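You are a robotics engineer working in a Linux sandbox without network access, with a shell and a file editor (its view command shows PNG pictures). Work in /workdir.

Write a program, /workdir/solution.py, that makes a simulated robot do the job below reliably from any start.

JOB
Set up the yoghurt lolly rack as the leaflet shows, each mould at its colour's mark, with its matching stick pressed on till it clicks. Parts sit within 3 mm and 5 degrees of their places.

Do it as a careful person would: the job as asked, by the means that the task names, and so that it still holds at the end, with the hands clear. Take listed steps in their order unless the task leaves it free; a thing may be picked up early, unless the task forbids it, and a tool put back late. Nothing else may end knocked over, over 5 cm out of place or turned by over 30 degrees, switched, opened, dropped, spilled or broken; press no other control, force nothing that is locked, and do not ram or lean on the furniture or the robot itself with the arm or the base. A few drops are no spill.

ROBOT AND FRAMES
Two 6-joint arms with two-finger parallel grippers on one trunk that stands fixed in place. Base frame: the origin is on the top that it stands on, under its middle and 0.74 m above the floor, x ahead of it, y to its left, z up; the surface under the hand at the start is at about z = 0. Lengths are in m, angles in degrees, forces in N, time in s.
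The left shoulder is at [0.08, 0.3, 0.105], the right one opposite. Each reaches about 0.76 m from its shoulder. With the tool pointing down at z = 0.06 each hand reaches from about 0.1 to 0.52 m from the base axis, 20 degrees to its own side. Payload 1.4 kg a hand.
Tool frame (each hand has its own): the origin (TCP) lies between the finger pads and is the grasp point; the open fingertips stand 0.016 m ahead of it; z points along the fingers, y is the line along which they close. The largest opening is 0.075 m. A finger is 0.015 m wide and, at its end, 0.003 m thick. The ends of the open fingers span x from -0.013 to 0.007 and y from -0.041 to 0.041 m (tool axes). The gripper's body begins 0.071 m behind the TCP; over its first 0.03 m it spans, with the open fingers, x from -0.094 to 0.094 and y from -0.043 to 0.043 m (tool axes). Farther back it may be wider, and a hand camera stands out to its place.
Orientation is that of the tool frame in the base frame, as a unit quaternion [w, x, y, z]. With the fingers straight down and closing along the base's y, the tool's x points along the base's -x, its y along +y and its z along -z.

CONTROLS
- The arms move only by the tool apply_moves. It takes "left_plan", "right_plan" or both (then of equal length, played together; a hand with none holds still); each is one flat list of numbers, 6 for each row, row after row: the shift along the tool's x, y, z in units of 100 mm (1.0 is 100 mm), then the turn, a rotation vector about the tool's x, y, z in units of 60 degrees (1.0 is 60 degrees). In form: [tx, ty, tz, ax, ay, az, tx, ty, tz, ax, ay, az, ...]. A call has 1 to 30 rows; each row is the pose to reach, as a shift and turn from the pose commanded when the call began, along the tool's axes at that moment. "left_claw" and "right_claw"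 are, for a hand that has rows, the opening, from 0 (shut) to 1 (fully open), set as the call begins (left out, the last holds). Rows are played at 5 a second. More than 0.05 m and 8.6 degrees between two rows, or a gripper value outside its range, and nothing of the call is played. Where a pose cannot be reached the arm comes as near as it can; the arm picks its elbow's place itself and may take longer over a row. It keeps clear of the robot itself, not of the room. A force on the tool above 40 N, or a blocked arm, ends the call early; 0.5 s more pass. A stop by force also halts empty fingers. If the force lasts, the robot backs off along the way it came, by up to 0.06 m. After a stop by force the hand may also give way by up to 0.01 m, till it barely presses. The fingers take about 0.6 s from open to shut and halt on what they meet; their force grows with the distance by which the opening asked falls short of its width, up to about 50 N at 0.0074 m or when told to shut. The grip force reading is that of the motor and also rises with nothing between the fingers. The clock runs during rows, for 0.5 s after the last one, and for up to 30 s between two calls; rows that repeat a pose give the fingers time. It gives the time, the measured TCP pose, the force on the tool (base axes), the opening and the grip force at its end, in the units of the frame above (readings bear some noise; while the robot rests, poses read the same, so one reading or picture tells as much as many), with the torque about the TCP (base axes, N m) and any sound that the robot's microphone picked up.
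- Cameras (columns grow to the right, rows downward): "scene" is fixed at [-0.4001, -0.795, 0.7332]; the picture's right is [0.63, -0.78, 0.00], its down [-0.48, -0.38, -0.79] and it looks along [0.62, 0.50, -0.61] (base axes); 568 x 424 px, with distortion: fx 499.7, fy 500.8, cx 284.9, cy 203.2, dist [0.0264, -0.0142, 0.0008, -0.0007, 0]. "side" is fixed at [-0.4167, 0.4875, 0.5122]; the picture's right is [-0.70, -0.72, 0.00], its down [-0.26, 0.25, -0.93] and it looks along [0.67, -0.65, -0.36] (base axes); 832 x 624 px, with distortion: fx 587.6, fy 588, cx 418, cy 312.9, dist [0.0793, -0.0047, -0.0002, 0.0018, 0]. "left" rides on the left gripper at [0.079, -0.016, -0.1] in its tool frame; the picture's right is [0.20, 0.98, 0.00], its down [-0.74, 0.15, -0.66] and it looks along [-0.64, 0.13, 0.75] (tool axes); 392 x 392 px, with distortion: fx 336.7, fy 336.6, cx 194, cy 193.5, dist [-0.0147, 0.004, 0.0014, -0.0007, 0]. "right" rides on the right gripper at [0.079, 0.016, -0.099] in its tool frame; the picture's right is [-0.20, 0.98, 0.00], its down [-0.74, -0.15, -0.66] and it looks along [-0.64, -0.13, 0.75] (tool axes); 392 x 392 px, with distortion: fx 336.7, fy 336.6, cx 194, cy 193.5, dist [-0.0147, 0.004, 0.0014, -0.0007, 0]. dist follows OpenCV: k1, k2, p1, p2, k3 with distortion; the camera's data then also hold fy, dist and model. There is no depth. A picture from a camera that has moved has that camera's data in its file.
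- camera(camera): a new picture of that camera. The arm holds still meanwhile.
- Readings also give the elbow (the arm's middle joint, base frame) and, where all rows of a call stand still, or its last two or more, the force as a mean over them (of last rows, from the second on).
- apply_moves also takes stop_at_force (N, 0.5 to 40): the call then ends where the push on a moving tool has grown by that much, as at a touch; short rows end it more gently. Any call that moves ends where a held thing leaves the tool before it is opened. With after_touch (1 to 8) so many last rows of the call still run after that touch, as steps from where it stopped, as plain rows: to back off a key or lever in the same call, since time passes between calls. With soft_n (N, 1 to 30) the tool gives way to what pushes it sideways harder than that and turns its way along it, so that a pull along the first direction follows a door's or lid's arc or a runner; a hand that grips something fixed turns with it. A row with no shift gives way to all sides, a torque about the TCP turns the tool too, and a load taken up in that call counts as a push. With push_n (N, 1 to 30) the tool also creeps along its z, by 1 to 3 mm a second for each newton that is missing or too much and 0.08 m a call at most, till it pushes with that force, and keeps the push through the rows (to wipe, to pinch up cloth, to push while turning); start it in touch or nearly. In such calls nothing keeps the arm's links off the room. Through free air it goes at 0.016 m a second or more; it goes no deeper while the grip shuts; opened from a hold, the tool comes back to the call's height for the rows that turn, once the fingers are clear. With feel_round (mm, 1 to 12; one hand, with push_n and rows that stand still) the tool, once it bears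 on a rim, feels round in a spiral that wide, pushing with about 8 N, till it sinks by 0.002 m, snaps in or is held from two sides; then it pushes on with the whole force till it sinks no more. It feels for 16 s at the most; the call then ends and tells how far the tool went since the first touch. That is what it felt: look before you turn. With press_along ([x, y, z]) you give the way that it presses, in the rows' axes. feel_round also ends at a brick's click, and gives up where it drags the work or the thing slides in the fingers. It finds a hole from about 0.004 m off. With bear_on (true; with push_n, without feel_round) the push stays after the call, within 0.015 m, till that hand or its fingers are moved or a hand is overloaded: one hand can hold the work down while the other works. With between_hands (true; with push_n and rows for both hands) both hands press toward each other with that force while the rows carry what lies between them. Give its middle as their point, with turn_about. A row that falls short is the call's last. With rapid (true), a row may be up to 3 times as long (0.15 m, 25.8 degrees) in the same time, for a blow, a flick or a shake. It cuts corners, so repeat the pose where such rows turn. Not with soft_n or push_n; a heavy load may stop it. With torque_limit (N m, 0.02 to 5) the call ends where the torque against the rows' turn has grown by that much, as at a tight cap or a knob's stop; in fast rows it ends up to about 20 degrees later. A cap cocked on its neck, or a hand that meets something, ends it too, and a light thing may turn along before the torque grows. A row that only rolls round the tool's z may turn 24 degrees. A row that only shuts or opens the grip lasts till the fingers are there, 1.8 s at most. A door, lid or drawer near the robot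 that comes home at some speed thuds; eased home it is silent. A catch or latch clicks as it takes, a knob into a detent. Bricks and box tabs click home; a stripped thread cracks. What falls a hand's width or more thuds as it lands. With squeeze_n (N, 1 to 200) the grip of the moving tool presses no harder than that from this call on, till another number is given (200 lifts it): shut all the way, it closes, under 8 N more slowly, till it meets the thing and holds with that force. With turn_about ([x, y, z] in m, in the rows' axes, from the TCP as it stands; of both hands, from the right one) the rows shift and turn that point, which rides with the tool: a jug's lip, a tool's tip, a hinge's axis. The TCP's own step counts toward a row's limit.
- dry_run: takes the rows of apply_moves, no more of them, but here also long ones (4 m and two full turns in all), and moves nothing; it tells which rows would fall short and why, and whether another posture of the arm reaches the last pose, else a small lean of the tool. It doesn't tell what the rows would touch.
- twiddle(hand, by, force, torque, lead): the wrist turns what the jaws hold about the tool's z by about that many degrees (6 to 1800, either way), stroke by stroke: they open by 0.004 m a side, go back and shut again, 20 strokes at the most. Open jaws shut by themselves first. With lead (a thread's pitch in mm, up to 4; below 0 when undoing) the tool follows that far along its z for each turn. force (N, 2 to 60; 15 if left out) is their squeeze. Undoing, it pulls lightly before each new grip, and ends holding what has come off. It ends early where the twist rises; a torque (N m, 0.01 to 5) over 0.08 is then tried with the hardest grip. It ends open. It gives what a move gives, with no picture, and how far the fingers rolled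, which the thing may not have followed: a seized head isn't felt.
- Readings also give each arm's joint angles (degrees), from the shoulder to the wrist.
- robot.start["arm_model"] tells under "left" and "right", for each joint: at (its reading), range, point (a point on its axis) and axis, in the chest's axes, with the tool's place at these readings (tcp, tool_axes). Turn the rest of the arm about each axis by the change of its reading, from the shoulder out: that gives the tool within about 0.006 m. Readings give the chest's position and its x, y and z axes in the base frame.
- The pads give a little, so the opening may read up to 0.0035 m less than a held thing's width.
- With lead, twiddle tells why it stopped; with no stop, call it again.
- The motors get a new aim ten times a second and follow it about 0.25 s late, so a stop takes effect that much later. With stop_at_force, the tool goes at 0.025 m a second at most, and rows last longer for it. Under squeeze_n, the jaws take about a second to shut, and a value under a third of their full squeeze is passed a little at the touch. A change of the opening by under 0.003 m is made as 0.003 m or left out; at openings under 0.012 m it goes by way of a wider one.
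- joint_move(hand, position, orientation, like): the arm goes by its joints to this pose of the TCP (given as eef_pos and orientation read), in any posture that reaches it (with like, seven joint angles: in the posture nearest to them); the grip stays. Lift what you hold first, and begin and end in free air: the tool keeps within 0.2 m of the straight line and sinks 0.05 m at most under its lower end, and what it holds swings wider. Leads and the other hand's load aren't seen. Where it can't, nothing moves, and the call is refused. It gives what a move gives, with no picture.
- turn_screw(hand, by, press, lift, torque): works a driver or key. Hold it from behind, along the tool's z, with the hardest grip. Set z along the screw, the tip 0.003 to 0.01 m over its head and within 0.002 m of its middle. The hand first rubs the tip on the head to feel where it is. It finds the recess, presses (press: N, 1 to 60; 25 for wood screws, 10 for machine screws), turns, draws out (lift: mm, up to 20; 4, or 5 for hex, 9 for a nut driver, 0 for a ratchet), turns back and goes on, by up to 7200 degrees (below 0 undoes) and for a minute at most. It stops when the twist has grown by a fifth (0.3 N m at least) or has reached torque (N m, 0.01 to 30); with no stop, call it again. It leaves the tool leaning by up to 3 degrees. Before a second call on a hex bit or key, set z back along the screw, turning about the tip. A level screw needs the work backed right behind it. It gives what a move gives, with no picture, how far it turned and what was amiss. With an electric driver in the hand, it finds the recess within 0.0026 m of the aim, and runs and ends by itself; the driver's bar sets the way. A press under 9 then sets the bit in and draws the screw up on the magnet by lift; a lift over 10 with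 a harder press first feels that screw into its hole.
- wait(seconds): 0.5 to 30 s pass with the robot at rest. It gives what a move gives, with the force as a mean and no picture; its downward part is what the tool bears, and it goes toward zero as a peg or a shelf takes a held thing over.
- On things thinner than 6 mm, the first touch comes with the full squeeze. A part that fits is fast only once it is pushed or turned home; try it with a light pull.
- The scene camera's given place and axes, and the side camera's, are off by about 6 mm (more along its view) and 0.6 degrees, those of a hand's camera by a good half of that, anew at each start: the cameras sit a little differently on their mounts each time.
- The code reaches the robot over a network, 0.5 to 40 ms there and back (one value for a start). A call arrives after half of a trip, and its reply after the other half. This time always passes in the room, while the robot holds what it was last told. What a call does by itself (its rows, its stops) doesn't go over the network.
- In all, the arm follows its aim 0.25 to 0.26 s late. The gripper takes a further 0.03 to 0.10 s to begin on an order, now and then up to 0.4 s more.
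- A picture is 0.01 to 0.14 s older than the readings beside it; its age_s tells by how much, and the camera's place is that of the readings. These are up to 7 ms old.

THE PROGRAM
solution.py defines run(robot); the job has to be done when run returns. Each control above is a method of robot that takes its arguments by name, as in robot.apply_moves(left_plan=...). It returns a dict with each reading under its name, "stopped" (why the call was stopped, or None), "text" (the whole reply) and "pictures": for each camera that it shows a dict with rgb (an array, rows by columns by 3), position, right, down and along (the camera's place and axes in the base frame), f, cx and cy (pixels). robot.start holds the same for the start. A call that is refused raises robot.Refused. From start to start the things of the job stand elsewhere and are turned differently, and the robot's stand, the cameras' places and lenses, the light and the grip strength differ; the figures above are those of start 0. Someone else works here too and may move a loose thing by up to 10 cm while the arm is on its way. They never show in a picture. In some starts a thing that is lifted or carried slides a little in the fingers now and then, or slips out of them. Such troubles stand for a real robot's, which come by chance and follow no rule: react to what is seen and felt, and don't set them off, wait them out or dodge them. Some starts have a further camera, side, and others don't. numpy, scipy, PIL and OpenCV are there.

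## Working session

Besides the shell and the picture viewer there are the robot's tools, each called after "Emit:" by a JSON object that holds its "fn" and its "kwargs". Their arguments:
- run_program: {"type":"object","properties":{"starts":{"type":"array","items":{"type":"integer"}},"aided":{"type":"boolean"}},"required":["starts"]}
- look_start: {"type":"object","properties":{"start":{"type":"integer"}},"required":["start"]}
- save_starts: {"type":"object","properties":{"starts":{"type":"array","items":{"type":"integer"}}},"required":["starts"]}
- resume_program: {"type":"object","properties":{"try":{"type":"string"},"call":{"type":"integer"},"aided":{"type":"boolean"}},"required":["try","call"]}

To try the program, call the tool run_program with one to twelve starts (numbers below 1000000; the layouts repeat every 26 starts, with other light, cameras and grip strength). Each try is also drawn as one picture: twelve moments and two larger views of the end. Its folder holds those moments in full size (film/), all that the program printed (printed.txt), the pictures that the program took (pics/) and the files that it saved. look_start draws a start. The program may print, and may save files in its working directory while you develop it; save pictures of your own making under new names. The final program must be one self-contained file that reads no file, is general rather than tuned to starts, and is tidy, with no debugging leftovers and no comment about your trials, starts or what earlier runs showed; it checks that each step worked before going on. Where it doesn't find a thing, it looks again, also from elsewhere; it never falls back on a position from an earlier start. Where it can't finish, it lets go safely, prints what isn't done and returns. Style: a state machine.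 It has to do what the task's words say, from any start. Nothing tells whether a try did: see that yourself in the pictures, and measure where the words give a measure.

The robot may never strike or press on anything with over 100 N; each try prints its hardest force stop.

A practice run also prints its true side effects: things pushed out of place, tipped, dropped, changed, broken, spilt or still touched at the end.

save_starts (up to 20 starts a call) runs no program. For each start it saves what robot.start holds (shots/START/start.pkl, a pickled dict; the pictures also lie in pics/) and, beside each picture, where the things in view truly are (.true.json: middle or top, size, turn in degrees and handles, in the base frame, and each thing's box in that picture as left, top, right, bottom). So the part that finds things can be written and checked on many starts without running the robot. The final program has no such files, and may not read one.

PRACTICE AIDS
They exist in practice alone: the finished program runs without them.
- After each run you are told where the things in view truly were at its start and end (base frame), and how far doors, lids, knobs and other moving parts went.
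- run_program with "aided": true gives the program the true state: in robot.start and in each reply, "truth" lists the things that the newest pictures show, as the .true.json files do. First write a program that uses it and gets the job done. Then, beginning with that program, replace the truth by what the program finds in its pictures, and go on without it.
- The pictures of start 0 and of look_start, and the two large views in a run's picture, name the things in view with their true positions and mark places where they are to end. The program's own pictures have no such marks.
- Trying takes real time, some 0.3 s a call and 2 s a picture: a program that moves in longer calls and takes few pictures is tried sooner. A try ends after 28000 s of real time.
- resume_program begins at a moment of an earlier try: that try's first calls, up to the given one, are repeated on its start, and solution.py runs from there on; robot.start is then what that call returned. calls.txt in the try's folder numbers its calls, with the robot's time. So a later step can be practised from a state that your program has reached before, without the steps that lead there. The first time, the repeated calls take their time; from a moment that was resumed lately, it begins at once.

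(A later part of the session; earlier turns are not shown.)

```bash
cd /workdir && cat src/30_vision.py src/40_world.py
```

```text
# --------------------------------------------------------------------------
# Pictures, and the fitting of a part's edges to one of them.
# --------------------------------------------------------------------------

# Hue from, hue to (degrees) and least saturation, in logarithmic chroma.
HUES = {"pink": (-65, -8, 0.3), "orange": (50, 77, 0.62), "yellow": (77, 108, 0.42),
        "brown": (-5, 38, 0.17), "blue": (-170, -110, 0.28), "wood": (36, 70, 0.2)}
CHANNELS = {name: index for index, name in enumerate([*HUES, "light", "dark"])}
TABLE_CHROMA = (0.05, 0.17)
GRIPPER_ROW = 0.83  # the share of a picture's rows that the gripper's body leaves free


def chroma(image):
    logs = np.log(image + 6)
    return logs[..., :2] - logs[..., 1:]


class View:
    """A picture of a hand's camera, with the state of the arm that took it."""

    def __init__(self, picture, arm):
        self.arm, self.gap, self.sweep = arm, arm.gap, arm.sweep
        self.q = arm.ideal_angles(camera_pose(picture) @ inverse(arm.given_mount))
        self.loads = arm.loads(self.q)
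        self.focal = np.array([picture["f"], picture.get("fy", picture["f"])])
        self.centre = np.array([picture["cx"], picture["cy"]])
        self.size = np.array(picture["rgb"].shape[1::-1])
        matrix = np.r_[np.c_[np.diag(self.focal), self.centre], [(0, 0, 1)]]
        maps = cv2.initUndistortRectifyMap(matrix, np.array(picture.get("dist", np.zeros(5)), float),
                                           None, matrix, tuple(map(int, self.size)), cv2.CV_32FC1)
        image = cv2.remap(picture["rgb"].astype(np.float32), *maps, cv2.INTER_CUBIC,
                          borderMode=cv2.BORDER_REPLICATE)
        self.image = cv2.GaussianBlur(np.maximum(image, 0), (0, 0), 0.6)
        self.sightings, self.weight = [], 1.0
        self.refresh()
        self.features = self.measure_features()

    def refresh(self):
        self.pose, self.jacobian = self.arm.camera_jacobian(self.q, self.sweep, self.loads)

    def measure_features(self):
        """For each channel, how much each pixel belongs to it; the table sets the white point."""
        tint = chroma(cv2.GaussianBlur(self.image, (0, 0), 0.5))
        plain = tint[(np.linalg.norm(tint - TABLE_CHROMA, axis=-1) < 0.2) & (self.image[..., 1] > 70)]
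        tint -= np.median(plain[::7], 0) if len(plain) > 500 else TABLE_CHROMA
        hue = np.arctan2(tint[..., 1], tint[..., 0]) / DEG
        saturation = np.hypot(tint[..., 0], tint[..., 1])
        maps = [ramp(hue, low - 4, low + 4) * ramp(hue, high + 4, high - 4)
                * ramp(saturation, 0.7 * least, 1.2 * least) for low, high, least in HUES.values()]
        light = 4 * np.log(self.image.mean(-1) + 10)
        return np.array(maps + [light, -light], np.float32)

    def cover_gripper(self):
        covered = np.zeros(self.size[::-1], np.uint8)
        for piece in finger_pieces(self.gap):
            fill(covered, self.project(apply(inverse(self.arm.mount), piece)))
        self.covered = cv2.dilate(covered, np.ones((7, 7), np.uint8)) > 0
        self.covered[int(GRIPPER_ROW * self.size[1]):] = True

    def project(self, points):
        return points[..., :2] / np.maximum(points[..., 2:], 0.01) * self.focal + self.centre

    def on_level(self, pixel, height):
        """The point at this height above the table that shows at this pixel."""
        ray = self.pose[:3, :3] @ np.r_[(pixel - self.centre) / self.focal, 1]
        return self.pose[:3, 3] + ray * (height - self.pose[2, 3]) / min(ray[2], -0.05)

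    def inside(self, pixels):
        return ((pixels > 3) & (pixels < self.size - 4)).all(-1)

    def index(self, pixels):
        pixels = np.clip(pixels + 0.5, 0, self.size - 1).astype(int)
        return pixels[..., 1], pixels[..., 0]

    def shows(self, pixels):
        return self.inside(pixels) & ~self.covered[self.index(pixels)]

    def evidence(self, pixels, normals, channels):
        """How well the picture has an edge at each pixel, from -1 to 1."""
        inner = self.features[(channels, *self.index(pixels - 2 * normals))]
        outer = self.features[(channels, *self.index(pixels + 2 * normals))]
        return np.clip(inner - outer, -1, 1)

    def find_edges(self, pixels, normals, channels, reach):
        """How far along each normal the edge lies, and whether there is one."""
        steps = np.arange(-reach - 2.5, reach + 2.6, 0.5)
        lines = (pixels[:, None] + steps[:, None] * normals[:, None]).astype(np.float32)
        rows = lines + np.c_[0 * channels, channels * self.size[1]].astype(np.float32)[:, None]
        profile = cv2.remap(self.features.reshape(-1, self.size[0]), rows, None, cv2.INTER_LINEAR)
        sums, middle = np.cumsum(profile, 1), np.arange(5, len(steps) - 5)
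        drop = (sums[:, middle - 1] - sums[:, middle - 5] - sums[:, middle + 4] + sums[:, middle]) / 4
        best = (np.sqrt(np.maximum(drop, 0)) * np.exp(-0.4 * (steps[middle] / reach) ** 2)).argmax(1)
        each = np.arange(len(pixels))
        colours = cv2.remap(self.image, lines, None, cv2.INTER_CUBIC)
        slope = np.linalg.norm(np.gradient(colours, axis=1), axis=2)
        peak = slope[each[:, None], middle[best, None] + np.arange(-3, 4)].argmax(1)
        found = (drop[each, best] > 0.3) & (peak > 0) & (peak < 6)
        peak = middle[best] + peak - 3
        before, top, after = (slope[each, peak + k] for k in (-1, 0, 1))
        fraction = (before - after) / np.minimum(before - 2 * top + after, -1e-6)
        return steps[peak] + 0.25 * np.clip(fraction, -1, 1), found


def fill(mask, pixels):
    hull = cv2.convexHull(np.round(np.clip(pixels, -2000, 2000) * 16).astype(np.int32))
    cv2.fillConvexPoly(mask, hull, 1, shift=4)


class Outline:
    """The outer edge of some convex pieces that stand out in one channel."""

    def __init__(self, pieces, channel):
        self.pieces, self.channel = pieces, CHANNELS[channel]
        self.corners = np.vstack(pieces)

    def trace(self, view, pose):
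        """Points of the edge in the part's axes, with normals in the picture and channels."""
        hulls = []
        for piece in self.pieces:
            seen = apply(pose, piece)
            pixels = view.project(seen)
            order = cv2.convexHull(pixels.astype(np.float32), returnPoints=False).ravel()
            sides = np.roll(pixels[order], -1, 0) - pixels[order]
            hulls.append((piece[order], seen[order, 2], pixels[order], sides, unit(sides[:, ::-1] * [1, -1])))
        ends = [np.r_[0, np.cumsum(np.linalg.norm(hull[3], axis=1))] for hull in hulls]
        spacing = max(2.5, sum(end[-1] for end in ends) / 300)
        points, normals = [], []
        for hull, end in zip(hulls, ends):
            corners, depths, pixels, sides, outward = hull
            along = np.arange(spacing / 2, end[-1], spacing)
            side = np.searchsorted(end, along) - 1
            share, following = (along - end[side]) / np.diff(end)[side], (side + 1) % len(corners)
            beside = pixels[side] + share[:, None] * sides[side] + 1.5 * outward[side]
            free = np.ones(len(side), bool)
            for other in hulls:
                if other is not hull:
                    free &= (beside @ other[4].T - (other[2] * other[4]).sum(1)).max(1) > 0.5
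            share = share * depths[side] / (share * depths[side] + (1 - share) * depths[following])
            points.append((corners[side] + share[:, None] * (corners[following] - corners[side]))[free])
            normals.append(outward[side][free])
        points = np.vstack(points)
        return points, np.vstack(normals), np.full(len(points), self.channel)


class Drawing:
    """Level edges of a part. An edge above a wall moves to its foot where the wall shows."""

    def __init__(self, edges):
        edges = np.vstack(edges)
        self.corners, self.outward = edges[:, :3], edges[:, 3:6]
        self.walls, self.channels = edges[:, 6], edges[:, 7].astype(int)

    def trace(self, view, pose):
        eye = inverse(pose)[:3, 3]
        points = self.corners.copy()
        points[:, 2] -= self.walls * (((eye - points) * self.outward).sum(1) > 0)
        pixels = view.project(apply(pose, points))
        along = view.project(apply(pose, points + 1e-4 * self.outward[:, [1, 0, 2]] * [1, -1, 0])) - pixels
        return points, unit(along[:, ::-1] * [1, -1]), self.channels


def edge_loop(length, width, radius, centre, channel, hole=False, wall=0.0, spacing=4.0):
    """Rows of a Drawing round a rectangle; the channel is strong on the side of the material."""
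    corners = ring(length, width, radius, 0, 5) / MM
    sides = np.roll(corners, -1, 0) - corners
    ends = np.r_[0, np.cumsum(np.linalg.norm(sides, axis=1))]
    along = np.arange(spacing / 2, ends[-1], spacing)
    side = np.searchsorted(ends, along) - 1
    direction = unit(sides[side])
    points = (corners[side] + (along - ends[side])[:, None] * direction + centre) * MM
    outward = direction[:, [1, 0, 2]] * [1, -1, 0] * (-1 if hole else 1)
    return np.c_[points, outward, np.full((len(side), 2), (wall * MM, CHANNELS[channel]))]


def plate_drawing():
    rim = edge_loop(374, 57.8, 0, (0, 0, 8), "light", spacing=6)
    edges = [rim[(rim[:, 4] < 0.5) | (np.abs(rim[:, 0]) > 160 * MM)]]
    edges += [edge_loop(9.1, 9.1, 4.55, (x, 0, 8), "light", True, spacing=3) for x in (-174, 174)]
    for index, colour in enumerate(COLOURS):
        x = (index - 2) * PITCH / MM
        mark = edge_loop(52, 11.8, 0, (x, 21.65, 8), colour, spacing=3)
        edges += [edge_loop(45.8, 25.7, 5, (x, 0, 8), "light", True), mark[mark[:, 4] < 0.5]]
    return Drawing(edges)


def base_drawing():
    top, wall = 14, 14 - POCKET_FLOOR / MM
    return Drawing([edge_loop(320, 40, 0, (0, 0, top), "dark", wall=wall, spacing=6)] + [
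        edge_loop(41, 22.2, 5, (k * PITCH / MM, 0, top), "dark", True, wall) for k in range(-2, 3)])


def model_of(kind, colour):
    if colour:
        return Outline(PIECES[kind], colour)
    if kind == "block":
        return Outline([np.vstack([ring(150, 190, 0, z, 1) for z in (0, 56)])], "wood")
    if kind == "leaflet":
        return Outline([apply(SHEET, ring(420, 297, 0, 0, 1))], "light")
    return {"plate": plate_drawing, "base": base_drawing, "rest": lambda: None}[kind]()


def pixel_motion(view, pose, points):
    """How the pixels of these points move with a twist of the part (points x 2 x 6)."""
    seen = apply(pose, points)
    depth = np.maximum(seen[:, 2, None, None], 0.01)
    slopes = (pose[:2, :3] - seen[:, :2, None] / depth * pose[2, :3]) * view.focal[:, None] / depth
    return np.concatenate([cross(points[:, None], slopes), slopes], -1)


class Fit:
    """A model's pose in a camera's axes, fitted from a guess with this covariance.

    `count` of its edge points should show (`showing` is their share of all), and
    `share` of those do; `root` weighs a twist away from the fitted pose.
    """

    def __init__(self, view, model, guess, covariance, blockers=None):
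        self.view, self.model, self.blockers = view, model, blockers
        self.guess, self.pose, self.covariance = guess, guess, covariance
        self.count, self.share, self.showing, self.surprise = 0, 0.0, 0.0, 0.0
        if self.trace():
            reach = self.search()
            for reach in [r for r in (9, 6) if r <= reach] + [4, 3, 2, 2]:
                if not self.step(reach):
                    break

    def trace(self):
        view, corners = self.view, apply(self.pose, self.model.corners)
        pixels = view.project(corners[corners[:, 2] > 0.03])
        if not len(pixels) or (pixels.max(0) < 0).any() or (pixels.min(0) > view.size).any():
            return False
        points, normals, channels = self.model.trace(view, self.pose)
        pixels = view.project(apply(self.pose, points))
        shown = view.inside(pixels) & (apply(self.pose, points)[:, 2] > 0.03)
        if self.blockers is not None:
            shown &= view.shows(pixels + 2 * normals) & view.shows(pixels - 2 * normals)
            shown &= ~self.blockers.hide(view.pose[:3, 3], apply(view.pose @ self.pose, points))
        else:
            shown &= pixels[:, 1] < 0.75 * view.size[1]
        self.count, self.showing, self.share = shown.sum(), shown.sum() / max(len(shown), 1), 0.0
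        self.pixels, self.normals, self.channels = pixels[shown], normals[shown], channels[shown]
        self.motion = pixel_motion(view, self.pose, points[shown])
        return self.count >= 16

    def search(self):
        """Slides the edges over the picture; returns how far off they may still be."""
        every = slice(None, None, max(1, self.count // 70))
        pixels, normals, channels = self.pixels[every], self.normals[every], self.channels[every]
        motion, mean = self.motion[every], self.motion.mean(0)
        doubt = mean @ self.covariance @ mean.T + np.eye(2)
        gain = self.covariance @ mean.T @ np.linalg.inv(doubt)
        twists = np.random.default_rng(0).normal(size=(14, 6)) @ np.linalg.cholesky(self.covariance).T
        twists -= twists @ (gain @ mean).T
        warp = np.sqrt(np.mean(np.einsum("nij,kj,ni->kn", motion, twists, normals) ** 2))
        radius = min(3 * np.sqrt(np.linalg.eigvalsh(doubt)[1]), 56)
        if radius > 5:
            steps = np.arange(-radius, radius + 1, max(2, radius / 18))
            slides = np.stack(np.meshgrid(steps, steps), -1).reshape(-1, 2)
            penalty = 0.01 * (slides @ np.linalg.inv(doubt) * slides).sum(1)
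            best = -np.inf
            for twist in [np.zeros(6), *twists][:15 if warp > 2.5 else 1]:
                slid = pixels + motion @ twist + slides[:, None]
                found = self.view.evidence(slid, normals, channels) * self.view.inside(slid)
                scores = found.mean(1) - penalty
                if scores.max() > best:
                    best = scores.max()
                    self.pose = self.guess @ from_twist(twist + gain @ slides[scores.argmax()])
        return 3 * warp + 3

    def step(self, reach):
        if not self.trace():
            return False
        offsets, found = self.view.find_edges(self.pixels, self.normals, self.channels, reach)
        slopes = np.einsum("nij,ni->nj", self.motion, self.normals)
        moved, prior = to_twist(inverse(self.guess) @ self.pose), np.linalg.inv(self.covariance)
        noise = 0.17 * reach * np.sqrt(max(1, found.sum() / 25))
        twist = np.zeros(6)
        for _ in range(3):
            weights = found / noise / np.sqrt(1 + ((offsets - slopes @ twist) / (reach / 3)) ** 2)
            rows = slopes * weights[:, None]
            twist = np.linalg.solve(rows.T @ rows + prior, rows.T @ (offsets * weights) - prior @ moved)
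        left = offsets - slopes @ twist
        self.pose = self.pose @ from_twist(twist)
        self.share = np.mean(found & (np.abs(left) < 1.0))
        self.surprise = np.sqrt((moved + twist) @ prior @ (moved + twist))
        self.root = np.linalg.qr(np.c_[rows, -left * weights], mode="r")[:6]
        return True

    def good(self, share=0.55):
        return self.share >= share and self.surprise < 5


# --------------------------------------------------------------------------
# What is known of the room. The arms' errors and the places of the things are
# adjusted together, so that they explain all pictures taken so far.
# --------------------------------------------------------------------------

LEVEL = spread((0.1, 0.1, 30), (50, 50, 0.2))  # how well a resting place is known, in room axes
ROUGHLY_LEVEL = spread((4, 4, 30), (50, 50, 2))
PICTURE_NOISE = spread(0.12, 0.4)  # of an arm's pose, beyond its modelled errors
FIT_NOISE = spread(0.12, 0.15)
NUDGE = spread(0.5, 0.8)  # what a thing may have moved by unnoticed


class Place:
    """Where a thing rests for a while. Its twists are in room axes, about its origin."""

    def __init__(self, pose, doubt):
        self.pose, self.first_guess, self.doubt = pose, pose, doubt
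        self.columns = None

    def drift(self):
        turned = to_twist(self.pose @ inverse(self.first_guess))[:3]
        return np.r_[turned, self.pose[:3, 3] - self.first_guess[:3, 3]]


class Thing:
    def __init__(self, kind, colour=None):
        self.kind, self.colour = kind, colour
        self.name = f"{colour} {kind}" if colour else kind
        self.model = model_of(kind, colour)
        self.place = None  # while it rests somewhere known
        self.holder = self.grip = None  # while it is held: the arm, and its pose in the tool
        self.fit = None  # the latest good one
        self.lost = False

    @property
    def pose(self):
        return self.holder.pose() @ self.grip if self.holder else self.place.pose

    def boxes(self, pose=None):
        pose = self.pose if pose is None else pose
        return [(pose @ part, half, radius) for part, half, radius in BOXES[self.kind]]


class World:
    def __init__(self, start):
        self.arms = [Arm(side, start) for side in ("left", "right")]
        self.plate, self.base, self.rest, self.block, self.leaflet = (
            Thing(kind) for kind in ("plate", "base", "rest", "block", "leaflet"))
        self.moulds = [Thing("mould", colour) for colour in COLOURS]
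        self.sticks = [Thing("stick", colour) for colour in COLOURS]
        self.things = [self.plate, self.base, self.rest, self.block, self.leaflet,
                       *self.moulds, *self.sticks]
        for index, arm in enumerate(self.arms):
            arm.columns = np.arange(ERROR_COUNT) + index * ERROR_COUNT
        self.views, self.places = [], []
        self.covariance = np.diag(np.tile(ERROR_SPREAD, 2) ** 2)

    def put(self, thing, pose, doubt, fit=None):
        """Gives a thing a new place, near this pose and as the fit shows it."""
        thing.place, thing.fit, thing.lost = Place(pose, doubt), None, False
        thing.place.columns = len(self.covariance) + np.arange(6)
        self.places.append(thing.place)
        self.covariance = np.pad(self.covariance, (0, 6))
        self.covariance[-6:, -6:] = np.diag(np.minimum(doubt, spread(4, 5)) ** 2)
        if fit:
            thing.place.pose, thing.fit = fit.view.pose @ fit.pose, fit
            self.record(fit, thing.place)
            self.adjust(2)

    def aim_error(self, view):
        """How far off the direction of a view may be."""
        slopes, columns = view.jacobian[:3], view.arm.columns
        return np.sqrt(np.trace(slopes @ self.covariance[np.ix_(columns, columns)] @ slopes.T))

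    def in_workspace(self, point):
        before_wall = not self.leaflet.place or apply(inverse(self.leaflet.pose), point)[1] < 0.22
        return before_wall and self.within_reach(point[:2], 0.85)

    def within_reach(self, spots, reach):
        return np.min([np.linalg.norm(spots - arm.foot[:2, 3], axis=-1) for arm in self.arms], 0) < reach

    def boxes(self, but=(), mover=None):
        """The room's furniture, the robot's stand, and all things at rest."""
        boxes = STAND + [(arm.foot @ pose, half, radius) for arm in self.arms if arm is not mover
                         for pose, half, radius in FOOT]
        return boxes + [part for thing in self.things if thing.place and thing not in but
                        for part in thing.boxes()]

    def blockers(self, thing):
        but = (thing, self.rest, self.base) if thing is self.plate else (thing,)
        held = [part for arm in self.arms if arm.held not in (None, thing) for part in arm.held.boxes()]
        return Boxes(self.boxes(but) + held)

    def slopes(self, view, pose):
        """How a pose in the view changes with the camera's twist and with that of its place."""
        return -adjoint(inverse(pose) @ view.pose), adjoint(inverse(rotation_of(pose)))

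    def fit_at(self, view, thing, pose, doubt=None):
        """Fits a thing at its place or, given a doubt, at a pose that is only supposed."""
        by_camera, by_place = self.slopes(view, pose)
        slopes, columns = by_camera @ view.jacobian, view.arm.columns
        if doubt is None:
            slopes, columns, doubt = np.c_[slopes, by_place], np.r_[columns, thing.place.columns], NUDGE
        covariance = (slopes @ self.covariance[np.ix_(columns, columns)] @ slopes.T
                      + by_camera * PICTURE_NOISE ** 2 @ by_camera.T + by_place * doubt ** 2 @ by_place.T)
        return Fit(view, thing.model, inverse(view.pose) @ pose, covariance, self.blockers(thing))

    def add_view(self, picture, arm):
        view = View(picture, arm)
        earlier = [other for other in self.views if other.arm is arm and abs(other.gap - view.gap) < 0.02]
        self.views.append(view)
        if arm.held is None and len(earlier) < 4:
            columns, slopes = arm.columns[MOUNT], adjoint(arm.mount)
            covariance = slopes @ self.covariance[np.ix_(columns, columns)] @ slopes.T
            fit = Fit(view, Outline(finger_pieces(view.gap), "dark"), inverse(arm.mount),
                      covariance + np.diag(spread(0.3, 0.5) ** 2))
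            if fit.good(0.45):
                self.record(fit, None)
                self.adjust()
        view.cover_gripper()
        return view

    def record(self, fit, place):
        """Keeps a fit of the thing at this place, or of the fingers, for the adjustment."""
        noise = FIT_NOISE * (1 if place else 3)
        blur = np.eye(6) + fit.root[:, :6] * noise ** 2 @ fit.root[:, :6].T
        root = np.linalg.solve(np.linalg.cholesky(blur), fit.root)
        fit.view.sightings.append((place, inverse(fit.pose), root))
        fit.view.weight = None

    def sight(self, view, thing):
        """Looks for a thing at its place; returns the fit, good or not."""
        fit = self.fit_at(view, thing, thing.place.pose)
        if fit.good() and not any(place is thing.place for place, _, _ in view.sightings):
            self.record(fit, thing.place)
            thing.fit, thing.lost = fit, False
        return fit

    def update(self, view):
        """Fits the things at rest that a new view should show."""
        for thing in self.things:
            if thing.place and thing.model and self.sight(view, thing).good():
                if self.aim_error(view) > 0.7 * DEG:
                    self.adjust(2)
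        if view.sightings:
            self.adjust()

    def equations(self, view):
        """A view's whitened misfits, their slopes, and the unknowns that these belong to."""
        count = len(view.sightings)
        misfits, slopes = np.zeros(6 * count), np.zeros((6 * count, ERROR_COUNT + 6 * count))
        shared, columns = np.zeros((6 * count, 6)), [view.arm.columns]
        for index, (place, back, root) in enumerate(view.sightings):
            rows = slice(6 * index, 6 * index + 6)
            if place:
                by_camera, by_place = self.slopes(view, place.pose)
                pose, shared[rows] = inverse(view.pose) @ place.pose, root[:, :6] @ by_camera
                slopes[rows, :ERROR_COUNT] = shared[rows] @ view.jacobian
                slopes[rows, ERROR_COUNT + rows.start:][:, :6] = root[:, :6] @ by_place
            else:
                pose = inverse(view.arm.mount)
                slopes[rows, MOUNT] = -root[:, :6] @ adjoint(view.arm.mount)
            columns.append(place.columns if place else np.full(6, -1))
            misfits[rows] = root @ np.r_[to_twist(back @ pose), 1]
        whiten = np.linalg.inv(np.linalg.cholesky(np.eye(6 * count) + shared * PICTURE_NOISE ** 2 @ shared.T))
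        columns = np.concatenate(columns)
        return whiten @ misfits, whiten @ slopes[:, columns >= 0], columns[columns >= 0]

    def adjust(self, rounds=1):
        doubts = np.concatenate([ERROR_SPREAD] * 2 + [place.doubt for place in self.places])
        for _ in range(rounds):
            drifts = [arm.errors - USUAL_ERRORS for arm in self.arms] + [p.drift() for p in self.places]
            normal, gradient = np.diag(doubts ** -2.0), np.concatenate(drifts) / doubts ** 2
            for view in self.views:
                if view.sightings:
                    misfits, slopes, columns = self.equations(view)
                    view.weight = 1 / (1 + np.mean(misfits ** 2) / 4) if view.weight else 1.0
                    normal[np.ix_(columns, columns)] += view.weight * slopes.T @ slopes
                    gradient[columns] += view.weight * slopes.T @ misfits
            self.covariance = np.linalg.inv(normal)
            step = -self.covariance @ gradient
            for arm in self.arms:
                arm.set_errors(arm.errors + step[arm.columns])
            for place in self.places:
                place.pose = shift(*place.pose[:3, 3]) @ from_twist(step[place.columns]) @ rotation_of(place.pose)
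            for view in self.views:
                view.refresh()
```

```bash
cd /workdir && cat src/45_search.py src/50_paths.py
```

```text
# --------------------------------------------------------------------------
# Finding things whose place is unknown: rough guesses, then fits in all views.
# --------------------------------------------------------------------------

def resting(kind, rotation, support=0.0):
    """A part turned this way with its lowest point on a support, its middle over the origin."""
    corners = apply(rotation, np.vstack(PIECES[kind]))
    x, y, _ = (corners.max(0) + corners.min(0)) / 2
    return shift(-x, -y, support - corners[:, 2].min()) @ rotation


# How a part may rest: its pose, the span of headings that differ, and how surely it does so.
RESTS = {
    "mould": [(shift(), 180, LEVEL), (resting("mould", turn(X, 92.6 * DEG)), 360, ROUGHLY_LEVEL),
              (resting("mould", turn(Y, 93.7 * DEG)), 360, ROUGHLY_LEVEL)],
    "stick": [(shift(z=BLOCK_HEIGHT + PLUG_DEPTH), 180, ROUGHLY_LEVEL)] + [
        (resting("stick", turn(X, tilt * DEG)), 360, ROUGHLY_LEVEL) for tilt in (74, 90, 112)],
}


def blobs(mask, least):
    count, labels, stats, centres = cv2.connectedComponentsWithStats(mask.astype(np.uint8))
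    order = sorted(range(1, count), key=lambda index: -stats[index, 4])[:8]
    return [(labels == index, centres[index]) for index in order if stats[index, 4] >= least]


def colour_mask(view, colour):
    return (view.features[CHANNELS[colour]] > 0.5) & ~view.covered


def plate_guesses(view, height):
    """Poses of the plate that put its colour marks on patches of their colours."""
    marks = [(index - 2, view.on_level(centre, height + PLATE_THICKNESS))
             for index, colour in enumerate(COLOURS) for _, centre in blobs(colour_mask(view, colour), 20)]
    guesses = []
    for (i, first), (j, second) in itertools.combinations(marks, 2):
        if i < j and abs(np.linalg.norm(second - first) / ((j - i) * PITCH) - 1) < 0.25:
            x, y, _ = (first + second) / 2
            pose = flat(x, y, np.arctan2(*(second - first)[1::-1]), height) @ shift(-(i + j) / 2 * PITCH, -0.0216)
            support = {k for k, point in marks
                       if np.linalg.norm(apply(pose, (k * PITCH, 0.0216, PLATE_THICKNESS)) - point) < 0.016}
            guesses.append((len(support) + (j - i) / 10, pose))
    return distinct([pose for _, pose in sorted(guesses, key=lambda guess: -guess[0])], 3)


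def distinct(poses, count):
    chosen = []
    for pose in poses:
        if all(np.any(np.greater(difference(pose, other), (0.025, 0.3))) for other in chosen):
            chosen.append(pose)
            if len(chosen) == count:
                break
    return chosen


def probes(kind):
    """Pairs of points of which the first is stronger than the second in the thing's channel."""
    if kind == "base":
        pairs = [((x, 0, 12), other) for x in (-96, -32, 32, 96)
                 for other in ((x - 32, 0, 10), (x + 32, 0, 10), (x, 33, 7), (x, -33, 7))]
        return np.array(pairs) * MM, "dark"
    length, width = (150, 190) if kind == "block" else (420, 297)
    edge = edge_loop(length, width, 0, (0, 0, 0), "wood", spacing=(length + width) / 9)
    pairs = edge[:, None, :3] + edge[:, None, 3:6] * [[-0.012], [0.012]]
    if kind == "block":
        return np.vstack([pairs, pairs + [0, 0, BLOCK_HEIGHT]]), "wood"
    return apply(SHEET, pairs), "light"


def sweep_guesses(kind, views, spots, headings):
    """The poses on the table at which the views together agree best with the thing's probes."""
    pairs, channel = probes(kind)
    scores = np.zeros((len(headings), len(spots)), np.float32)
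    for view in views:
        back = inverse(view.pose)
        seen = apply(back, np.c_[spots, np.zeros(len(spots))]).astype(np.float32)
        near = (np.abs(view.project(seen) - view.centre) < view.size).all(1) & (seen[:, 2] > 0.05)
        feature = np.where(view.covered, np.nan, view.features[CHANNELS[channel]])
        for row, angle in zip(scores, headings if near.any() else ()):
            points = seen[near, None] + ((apply(turn(Z, angle), pairs.reshape(-1, 3))) @ back[:3, :3].T).astype(np.float32)
            pixels = view.project(points).astype(np.float32)
            values = cv2.remap(feature, pixels, None, cv2.INTER_NEAREST, borderValue=np.nan)
            row[near] += np.nansum(np.clip(values[:, ::2] - values[:, 1::2], -0.8, 0.8), 1)
    best = np.unravel_index(np.argsort(-scores, axis=None)[:400], scores.shape)
    return distinct([flat(*spots[spot], headings[angle]) for angle, spot in zip(*best)], 4)


def grid(frame, xs, ys, step):
    x, y = np.meshgrid(np.arange(*xs, step), np.arange(*ys, step))
    return apply(frame, np.c_[x.ravel(), y.ravel(), 0 * x.ravel()])[:, :2]


def shadow(view, pose, pieces, corner=0, scale=1.0, shape=None):
    """The pixels that these pieces cover, in a scaled part of the picture."""
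    mask = np.zeros(view.size[::-1] if shape is None else shape, np.uint8)
    for piece in pieces:
        seen = apply(inverse(view.pose) @ pose, piece)
        if seen[:, 2].min() > 0.02:
            fill(mask, (view.project(seen) - corner + 0.5) * scale - 0.5)
    return mask


def patch_guesses(view, kind, patch, centre):
    """Resting poses whose outline covers a coloured patch best, with the overlap and the doubt."""
    depth = np.linalg.norm(view.on_level(centre, 0.04) - view.pose[:3, 3])
    half = 0.075 / depth * view.focal[0]
    corner, scale = centre - half, 28 / half
    warp = np.array([[scale, 0, (0.5 - corner[0]) * scale - 0.5], [0, scale, (0.5 - corner[1]) * scale - 0.5]])
    target, shown = (cv2.warpAffine(mask.astype(np.float32), warp, (56, 56)) for mask in (patch, ~view.covered))
    aim = np.argwhere(target > 0.5).mean(0)[::-1] if (target > 0.5).any() else np.zeros(2)
    guesses = []
    for rest, span, doubt in RESTS[kind]:
        upright = kind == "stick" and rest[2, 2] > 0.9
        pieces = PIECES[kind][::3] if upright else PIECES[kind]
        height = apply(rest, np.vstack(pieces))[:, 2].mean()
        found = []
        for angle in np.arange(0, span, 15) * DEG:
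            pixel = centre
            for _ in range(3):
                pose = flat(*view.on_level(pixel, height)[:2], angle) @ rest
                drawn = shadow(view, pose, pieces, corner, scale, target.shape) * shown
                moments = cv2.moments(drawn)
                miss = aim - np.array([moments["m10"], moments["m01"]]) / max(moments["m00"], 1)
                if moments["m00"] < 1 or np.abs(miss).max() < 0.7:
                    break
                pixel = pixel + miss / scale
            found.append((np.minimum(drawn, target).sum() / np.maximum(drawn, target).sum(), pose, doubt))
        guesses += sorted(found, key=lambda guess: -guess[0])[:2]
    return guesses


class Finder:
    """Searches a set of views, all taken since anything was last moved."""

    def __init__(self, world, views):
        self.world, self.views = world, views

    def merit(self, thing, pose, doubt, source=None):
        """Refines a guess; returns how well the views bear it out, and the best fit."""
        rough = np.minimum(doubt, spread(7, 7))
        fits = [self.world.fit_at(view, thing, pose, rough) for view in ([source] if source else self.views)]
        first = max(fits, key=lambda fit: fit.count * fit.share ** 2)
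        if not first.good(0.5):
            return 0, first
        pose = first.view.pose @ first.pose
        fits = [first] + [self.world.fit_at(view, thing, pose, np.minimum(doubt, spread(3, 2)))
                          for view in self.views if view is not first.view]
        return sum(min(fit.count, 100) * fit.showing * (fit.share - 0.55) for fit in fits), first

    def accept(self, guesses):
        """Puts a thing at the best of the guesses (thing, pose, doubt, source), if one is good."""
        rated = [(*self.merit(*guess), guess) for guess in guesses]
        merit, fit, guess = max(rated, key=lambda rating: rating[0], default=(0, None, None))
        if merit > 12:
            self.world.put(*guess[:3], fit)
            self.survey([guess[0]])
        return merit > 12

    def survey(self, things):
        """Fits these things in every view, and adjusts."""
        for view in self.views:
            rough = self.world.aim_error(view) > 0.7 * DEG
            if any([self.world.sight(view, thing).good() for thing in things if thing.place]) and rough:
                self.world.adjust(2)
        self.world.adjust(2)

    def plate(self):
        plate = self.world.plate
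        guesses = [(self.world.fit_at(view, plate, pose, np.minimum(LEVEL, spread(3, 3))))
                   for view in self.views for pose in plate_guesses(view, PLATE_ON_REST)]
        fits = [fit for fit in guesses if fit.good(0.7) and fit.count > 100]
        if fits:
            best = max(fits, key=lambda fit: fit.count * fit.share * -fit.view.pose[2, 2])
            pose = best.view.pose @ best.pose
            self.world.put(plate, flat(*pose[:2, 3], heading(pose), PLATE_ON_REST), LEVEL, best)
            self.survey([plate])

    def large(self, thing):
        """The base, the block or the leaflet, which stand round the plate."""
        frame = self.world.plate.pose
        if thing.kind == "leaflet":
            spots = grid(frame, (-0.25, 0.25), (0.02, 0.3), 0.01)
            headings = heading(frame) + np.arange(-24, 25, 2) * DEG
        elif thing.kind == "base":
            spots, headings = grid(frame, (-0.3, 0.3), (-0.4, 0.1), 0.008), np.arange(0, 180, 4) * DEG
        else:
            spots, headings = grid(frame, (-0.7, 0.7), (-0.5, 0.3), 0.012), np.arange(0, 180, 8) * DEG
        poses = sweep_guesses(thing.kind, self.views, spots, headings)
        self.accept([(thing, pose, LEVEL) for pose in poses])

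    def patches(self, colour):
        """Patches of a colour that are large enough for a part and not yet explained, largest first."""
        world, found = self.world, []
        x = (COLOURS.index(colour) - 2) * PITCH
        marks = [ring(54, 14, 0, 8, 1) + [x, 0.0216, 0], np.vstack([ring(54, 2, 0, z, 1) for z in (0, 8)]) + [x, -0.029, 0]]
        known = [(thing.pose, PIECES[thing.kind]) for thing in world.things
                 if thing.colour == colour and (thing.holder or thing.place and not thing.lost)]
        for view in self.views:
            explained = np.zeros(view.size[::-1], np.uint8)
            for pose, pieces in known + [(world.plate.pose, marks)]:
                explained |= shadow(view, pose, pieces)
            mask = colour_mask(view, colour) & (cv2.dilate(explained, np.ones((5, 5), np.uint8)) == 0)
            mask = cv2.morphologyEx(mask.astype(np.uint8), cv2.MORPH_CLOSE, np.ones((3, 3), np.uint8))
            for patch, centre in blobs(mask, 60):
                spot = view.on_level(centre, 0.04)
                area = patch.sum() * np.sum((spot - view.pose[:3, 3]) ** 2) / view.focal.prod()
                if 450e-6 < area < 8000e-6 and world.in_workspace(spot):
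                    rim = cv2.dilate(patch.astype(np.uint8), np.ones((3, 3), np.uint8)).astype(bool) & ~patch
                    whole = view.shows(np.argwhere(rim)[:, ::-1]).mean()
                    found.append((np.sqrt(patch.sum()) * whole ** 4, view, patch, centre))
        return [patch[1:] for patch in sorted(found, key=lambda patch: -patch[0])]

    def small(self, colour):
        """The mould and the stick of a colour."""
        wanted = [thing for thing in self.world.things
                  if thing.colour == colour and not thing.holder and (thing.lost or not thing.place)]
        for view, patch, centre in self.patches(colour)[:10] if wanted else ():
            guesses = sorted([(*guess, thing) for thing in wanted
                              for guess in patch_guesses(view, thing.kind, patch, centre)], key=lambda guess: -guess[0])
            guesses = [(thing, pose, doubt, view) for overlap, pose, doubt, thing in guesses[:5]
                       if overlap > max(0.45, guesses[0][0] - 0.15)]
            if self.accept(guesses):
                return self.small(colour)


# --------------------------------------------------------------------------
# Room to move in, paths through it, and postures to look from.
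# --------------------------------------------------------------------------

HOME = np.array([0, -30, 98, 78, 0, 0]) * DEG  # drawn in, high up
JOINT_REACH = np.array([0.4, 0.5, 0.4, 0.25, 0.18, 0.1])  # how far each joint swings the hand
TABLE = box((6000, 6000, 100), (0, 0, -50))
ROOMY = 30 * MM  # clearances are not measured beyond this
TALLEST_PART = 0.105  # what stands on the table stays below this
FENCE = 0.245  # an arm stays this near to its foot until the leaflet and the wall are known


class Space:
    """The clearance of an arm with this opening, and with a load (balls in the tool's axes)."""

    def __init__(self, world, arm, gap, load=None, but=(), more=(), alone=False):
        self.arm, self.fenced = arm, world.leaflet.place is None
        other = next(other for other in world.arms if other is not arm)
        shunned = ([] if alone else other.boxes()) + ([] if self.fenced else world.leaflet.boxes()[2:]) + STAND[1:]
        boxes = world.boxes(but, arm) + [TABLE, *more]
        boxes += [(pose, half, radius + 0.015) for pose, half, radius in shunned]
        self.boxes = Boxes(boxes + [(arm.foot @ pose, half, radius) for pose, half, radius in FOOT])
        self.bodies = arm.bodies(gap) + ([] if load is None else [(6, load)])
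        self.floor = -1.0

    def clearance(self, q):
        frames, room = self.arm.frames(q), np.full(len(q), ROOMY)
        upper_arm = inverse(frames[1])
        for link, balls in self.bodies:
            middle = balls[:, :3].mean(0)
            extent = (np.linalg.norm(balls[:, :3] - middle, axis=1) + balls[:, 3]).max()
            points, radii = apply(frames[link], balls[:, :3]), balls[:, 3]
            near = self.boxes.distances(points.mean(1)) < extent + ROOMY
            near[-len(FOOT):] &= link > 1
            chosen, postures = np.nonzero(near)
            np.minimum.at(room, postures, (self.boxes.distances(points[postures], chosen) - radii).min(1))
            if link == 6:
                x, y, z = np.moveaxis(apply(upper_arm, points), -1, 0)
                beside = np.sqrt(x ** 2 + y ** 2 + (z - np.clip(z, 0, UPPER_ARM)) ** 2) - 0.055
                room = np.minimum(room, (np.minimum(beside, points[..., 2] - self.floor) - radii).min(1))
            if self.fenced:
                out = np.linalg.norm(points[..., :2] - self.arm.foot[:2, 3], axis=-1) + radii
                room = np.minimum(room, FENCE + 0.015 - out.max(1))
        return room

    def lowest(self, q):
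        """The height of the lowest point of the hand and its load."""
        pose = self.arm.pose(q)
        return np.min([(apply(pose, balls[:, :3])[..., 2] - balls[:, 3]).min(-1)
                       for link, balls in self.bodies if link == 6], 0)

    def free(self, a, b, margin):
        line = np.linspace(a, b, int(travel(a, b) / 0.012) + 2)
        return all(self.clearance(part).min() > margin for part in (line[2::5], line) if len(part))

    def path(self, start, goal, margin=15 * MM):
        """Postures from start to goal, above the parts if that can be done; None if there are none."""
        ends = np.array([start, goal])
        self.floor = -1.0
        margin = min(margin, self.clearance(ends).min() - 1.5 * MM)
        ups = [[end + share * np.r_[0, HOME[1:4] - end[1:4], 0, 0] for share in (0.15, 0.4, 1)]
               + [np.r_[end[0], HOME[1:]]] for end in ends]
        random = np.random.default_rng(0)
        detours = (start + goal + 2 * np.r_[ends[:, 0].mean(), HOME[1:]]) / 4 + random.normal(0, 0.45, (60, 6))
        detours = np.clip(detours, LOWER_LIMITS, UPPER_LIMITS)
        detours = detours[self.clearance(detours) > margin][:20]
        routes = [[]] + [[via] for via in [*ups[0], *ups[1], *detours]] + [[a, b] for a in ups[0] for b in ups[1]]
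        routes += [[a, via, b] for a in ups[0][:2] for via in detours for b in ups[1][:2]]
        routes = sorted(([start, *route, goal] for route in routes), key=lambda route: sum(map(travel, route, route[1:])))
        for floor in (min(TALLEST_PART, self.lowest(ends).min() - margin - 3 * MM), -1.0):
            self.floor, known = floor, {}
            for route in routes:
                for a, b in zip(route, route[1:]):
                    key = a.tobytes() + b.tobytes()
                    if key not in known:
                        known[key] = self.free(a, b, margin)
                    if not known[key]:
                        break
                else:
                    self.floor = -1.0
                    return route
        return None

    def hover(self, pose, height):
        """A roomy posture about this far above or behind a pose, from which it is a short way in."""
        outward = np.arctan2(*(pose[:2, 3] - self.arm.foot[:2, 3])[::-1])
        at = flat(*pose[:2, 3], outward, pose[2, 3])
        poses = np.array([shift(z=height * share * up) @ at @ turn(Y, -lean * DEG) @ inverse(at)
                          @ pose @ shift(z=-height * share * (1 - up))
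                          for share in (1, 0.6, 0.3) for lean in (0, 8, 18) for up in (1, 0.5, 0)])
        goal, _ = self.arm.angles(pose)
        q, possible = self.arm.angles(poses)
        room = np.where(possible, self.clearance(q), -1)
        margin = min(self.clearance(goal[None])[0] - 1.5 * MM, 5 * MM)
        for index in np.argsort(-np.minimum(room, 18 * MM) + np.arange(len(q)) * 1e-4):
            if room[index] > margin and self.free(q[index], goal, margin):
                return q[index]
        return goal


def travel(a, b):
    """About how far the hand goes between two postures."""
    return np.linalg.norm((a - b) * JOINT_REACH, axis=-1)


class Outlooks:
    """Many postures of an arm from which its camera looks at the table."""

    def __init__(self, world, arm):
        random = np.random.default_rng(1)
        q = random.uniform(LOWER_LIMITS, UPPER_LIMITS, (150000, 6))
        q[:, 1] = random.uniform(-55, 55, len(q)) * DEG
        q[:, 3] = random.uniform(115, 200, len(q)) * DEG - q[:, 1] - q[:, 2]
        q = q[np.abs(q[:, 3]) < UPPER_LIMITS[3]]
        cameras = arm.ideal_pose(q) @ arm.given_mount
        q = q[(cameras[:, 2, 2] < -0.5) & (cameras[:, 2, 3] > 0.17)]
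        self.fenced = q[Space(world, arm, OPEN, alone=True).clearance(q) > 15 * MM]
        self.free = np.vstack([self.fenced[:1000], q[:5000]])

    @staticmethod
    def quality(view, cameras, points):
        """How well each camera pose would show each point, from 0 to 1, if nothing is in between."""
        seen = apply(inverse(cameras), points)
        pixels, distance = view.project(seen), np.linalg.norm(seen, axis=-1)
        clear = cv2.distanceTransform(np.pad(~view.covered, 1).astype(np.uint8), cv2.DIST_L2, 3)[1:-1, 1:-1]
        around = clear[view.index(pixels)] * distance / view.focal[0] * (seen[..., 2] > 0.08)
        steep = (cameras[:, None, 2, 3] - points[:, 2]) / distance
        return ramp(around, 0.015, 0.05) * ramp(distance, 1.0, 0.25) * ramp(steep, 0.25, 0.75)
```

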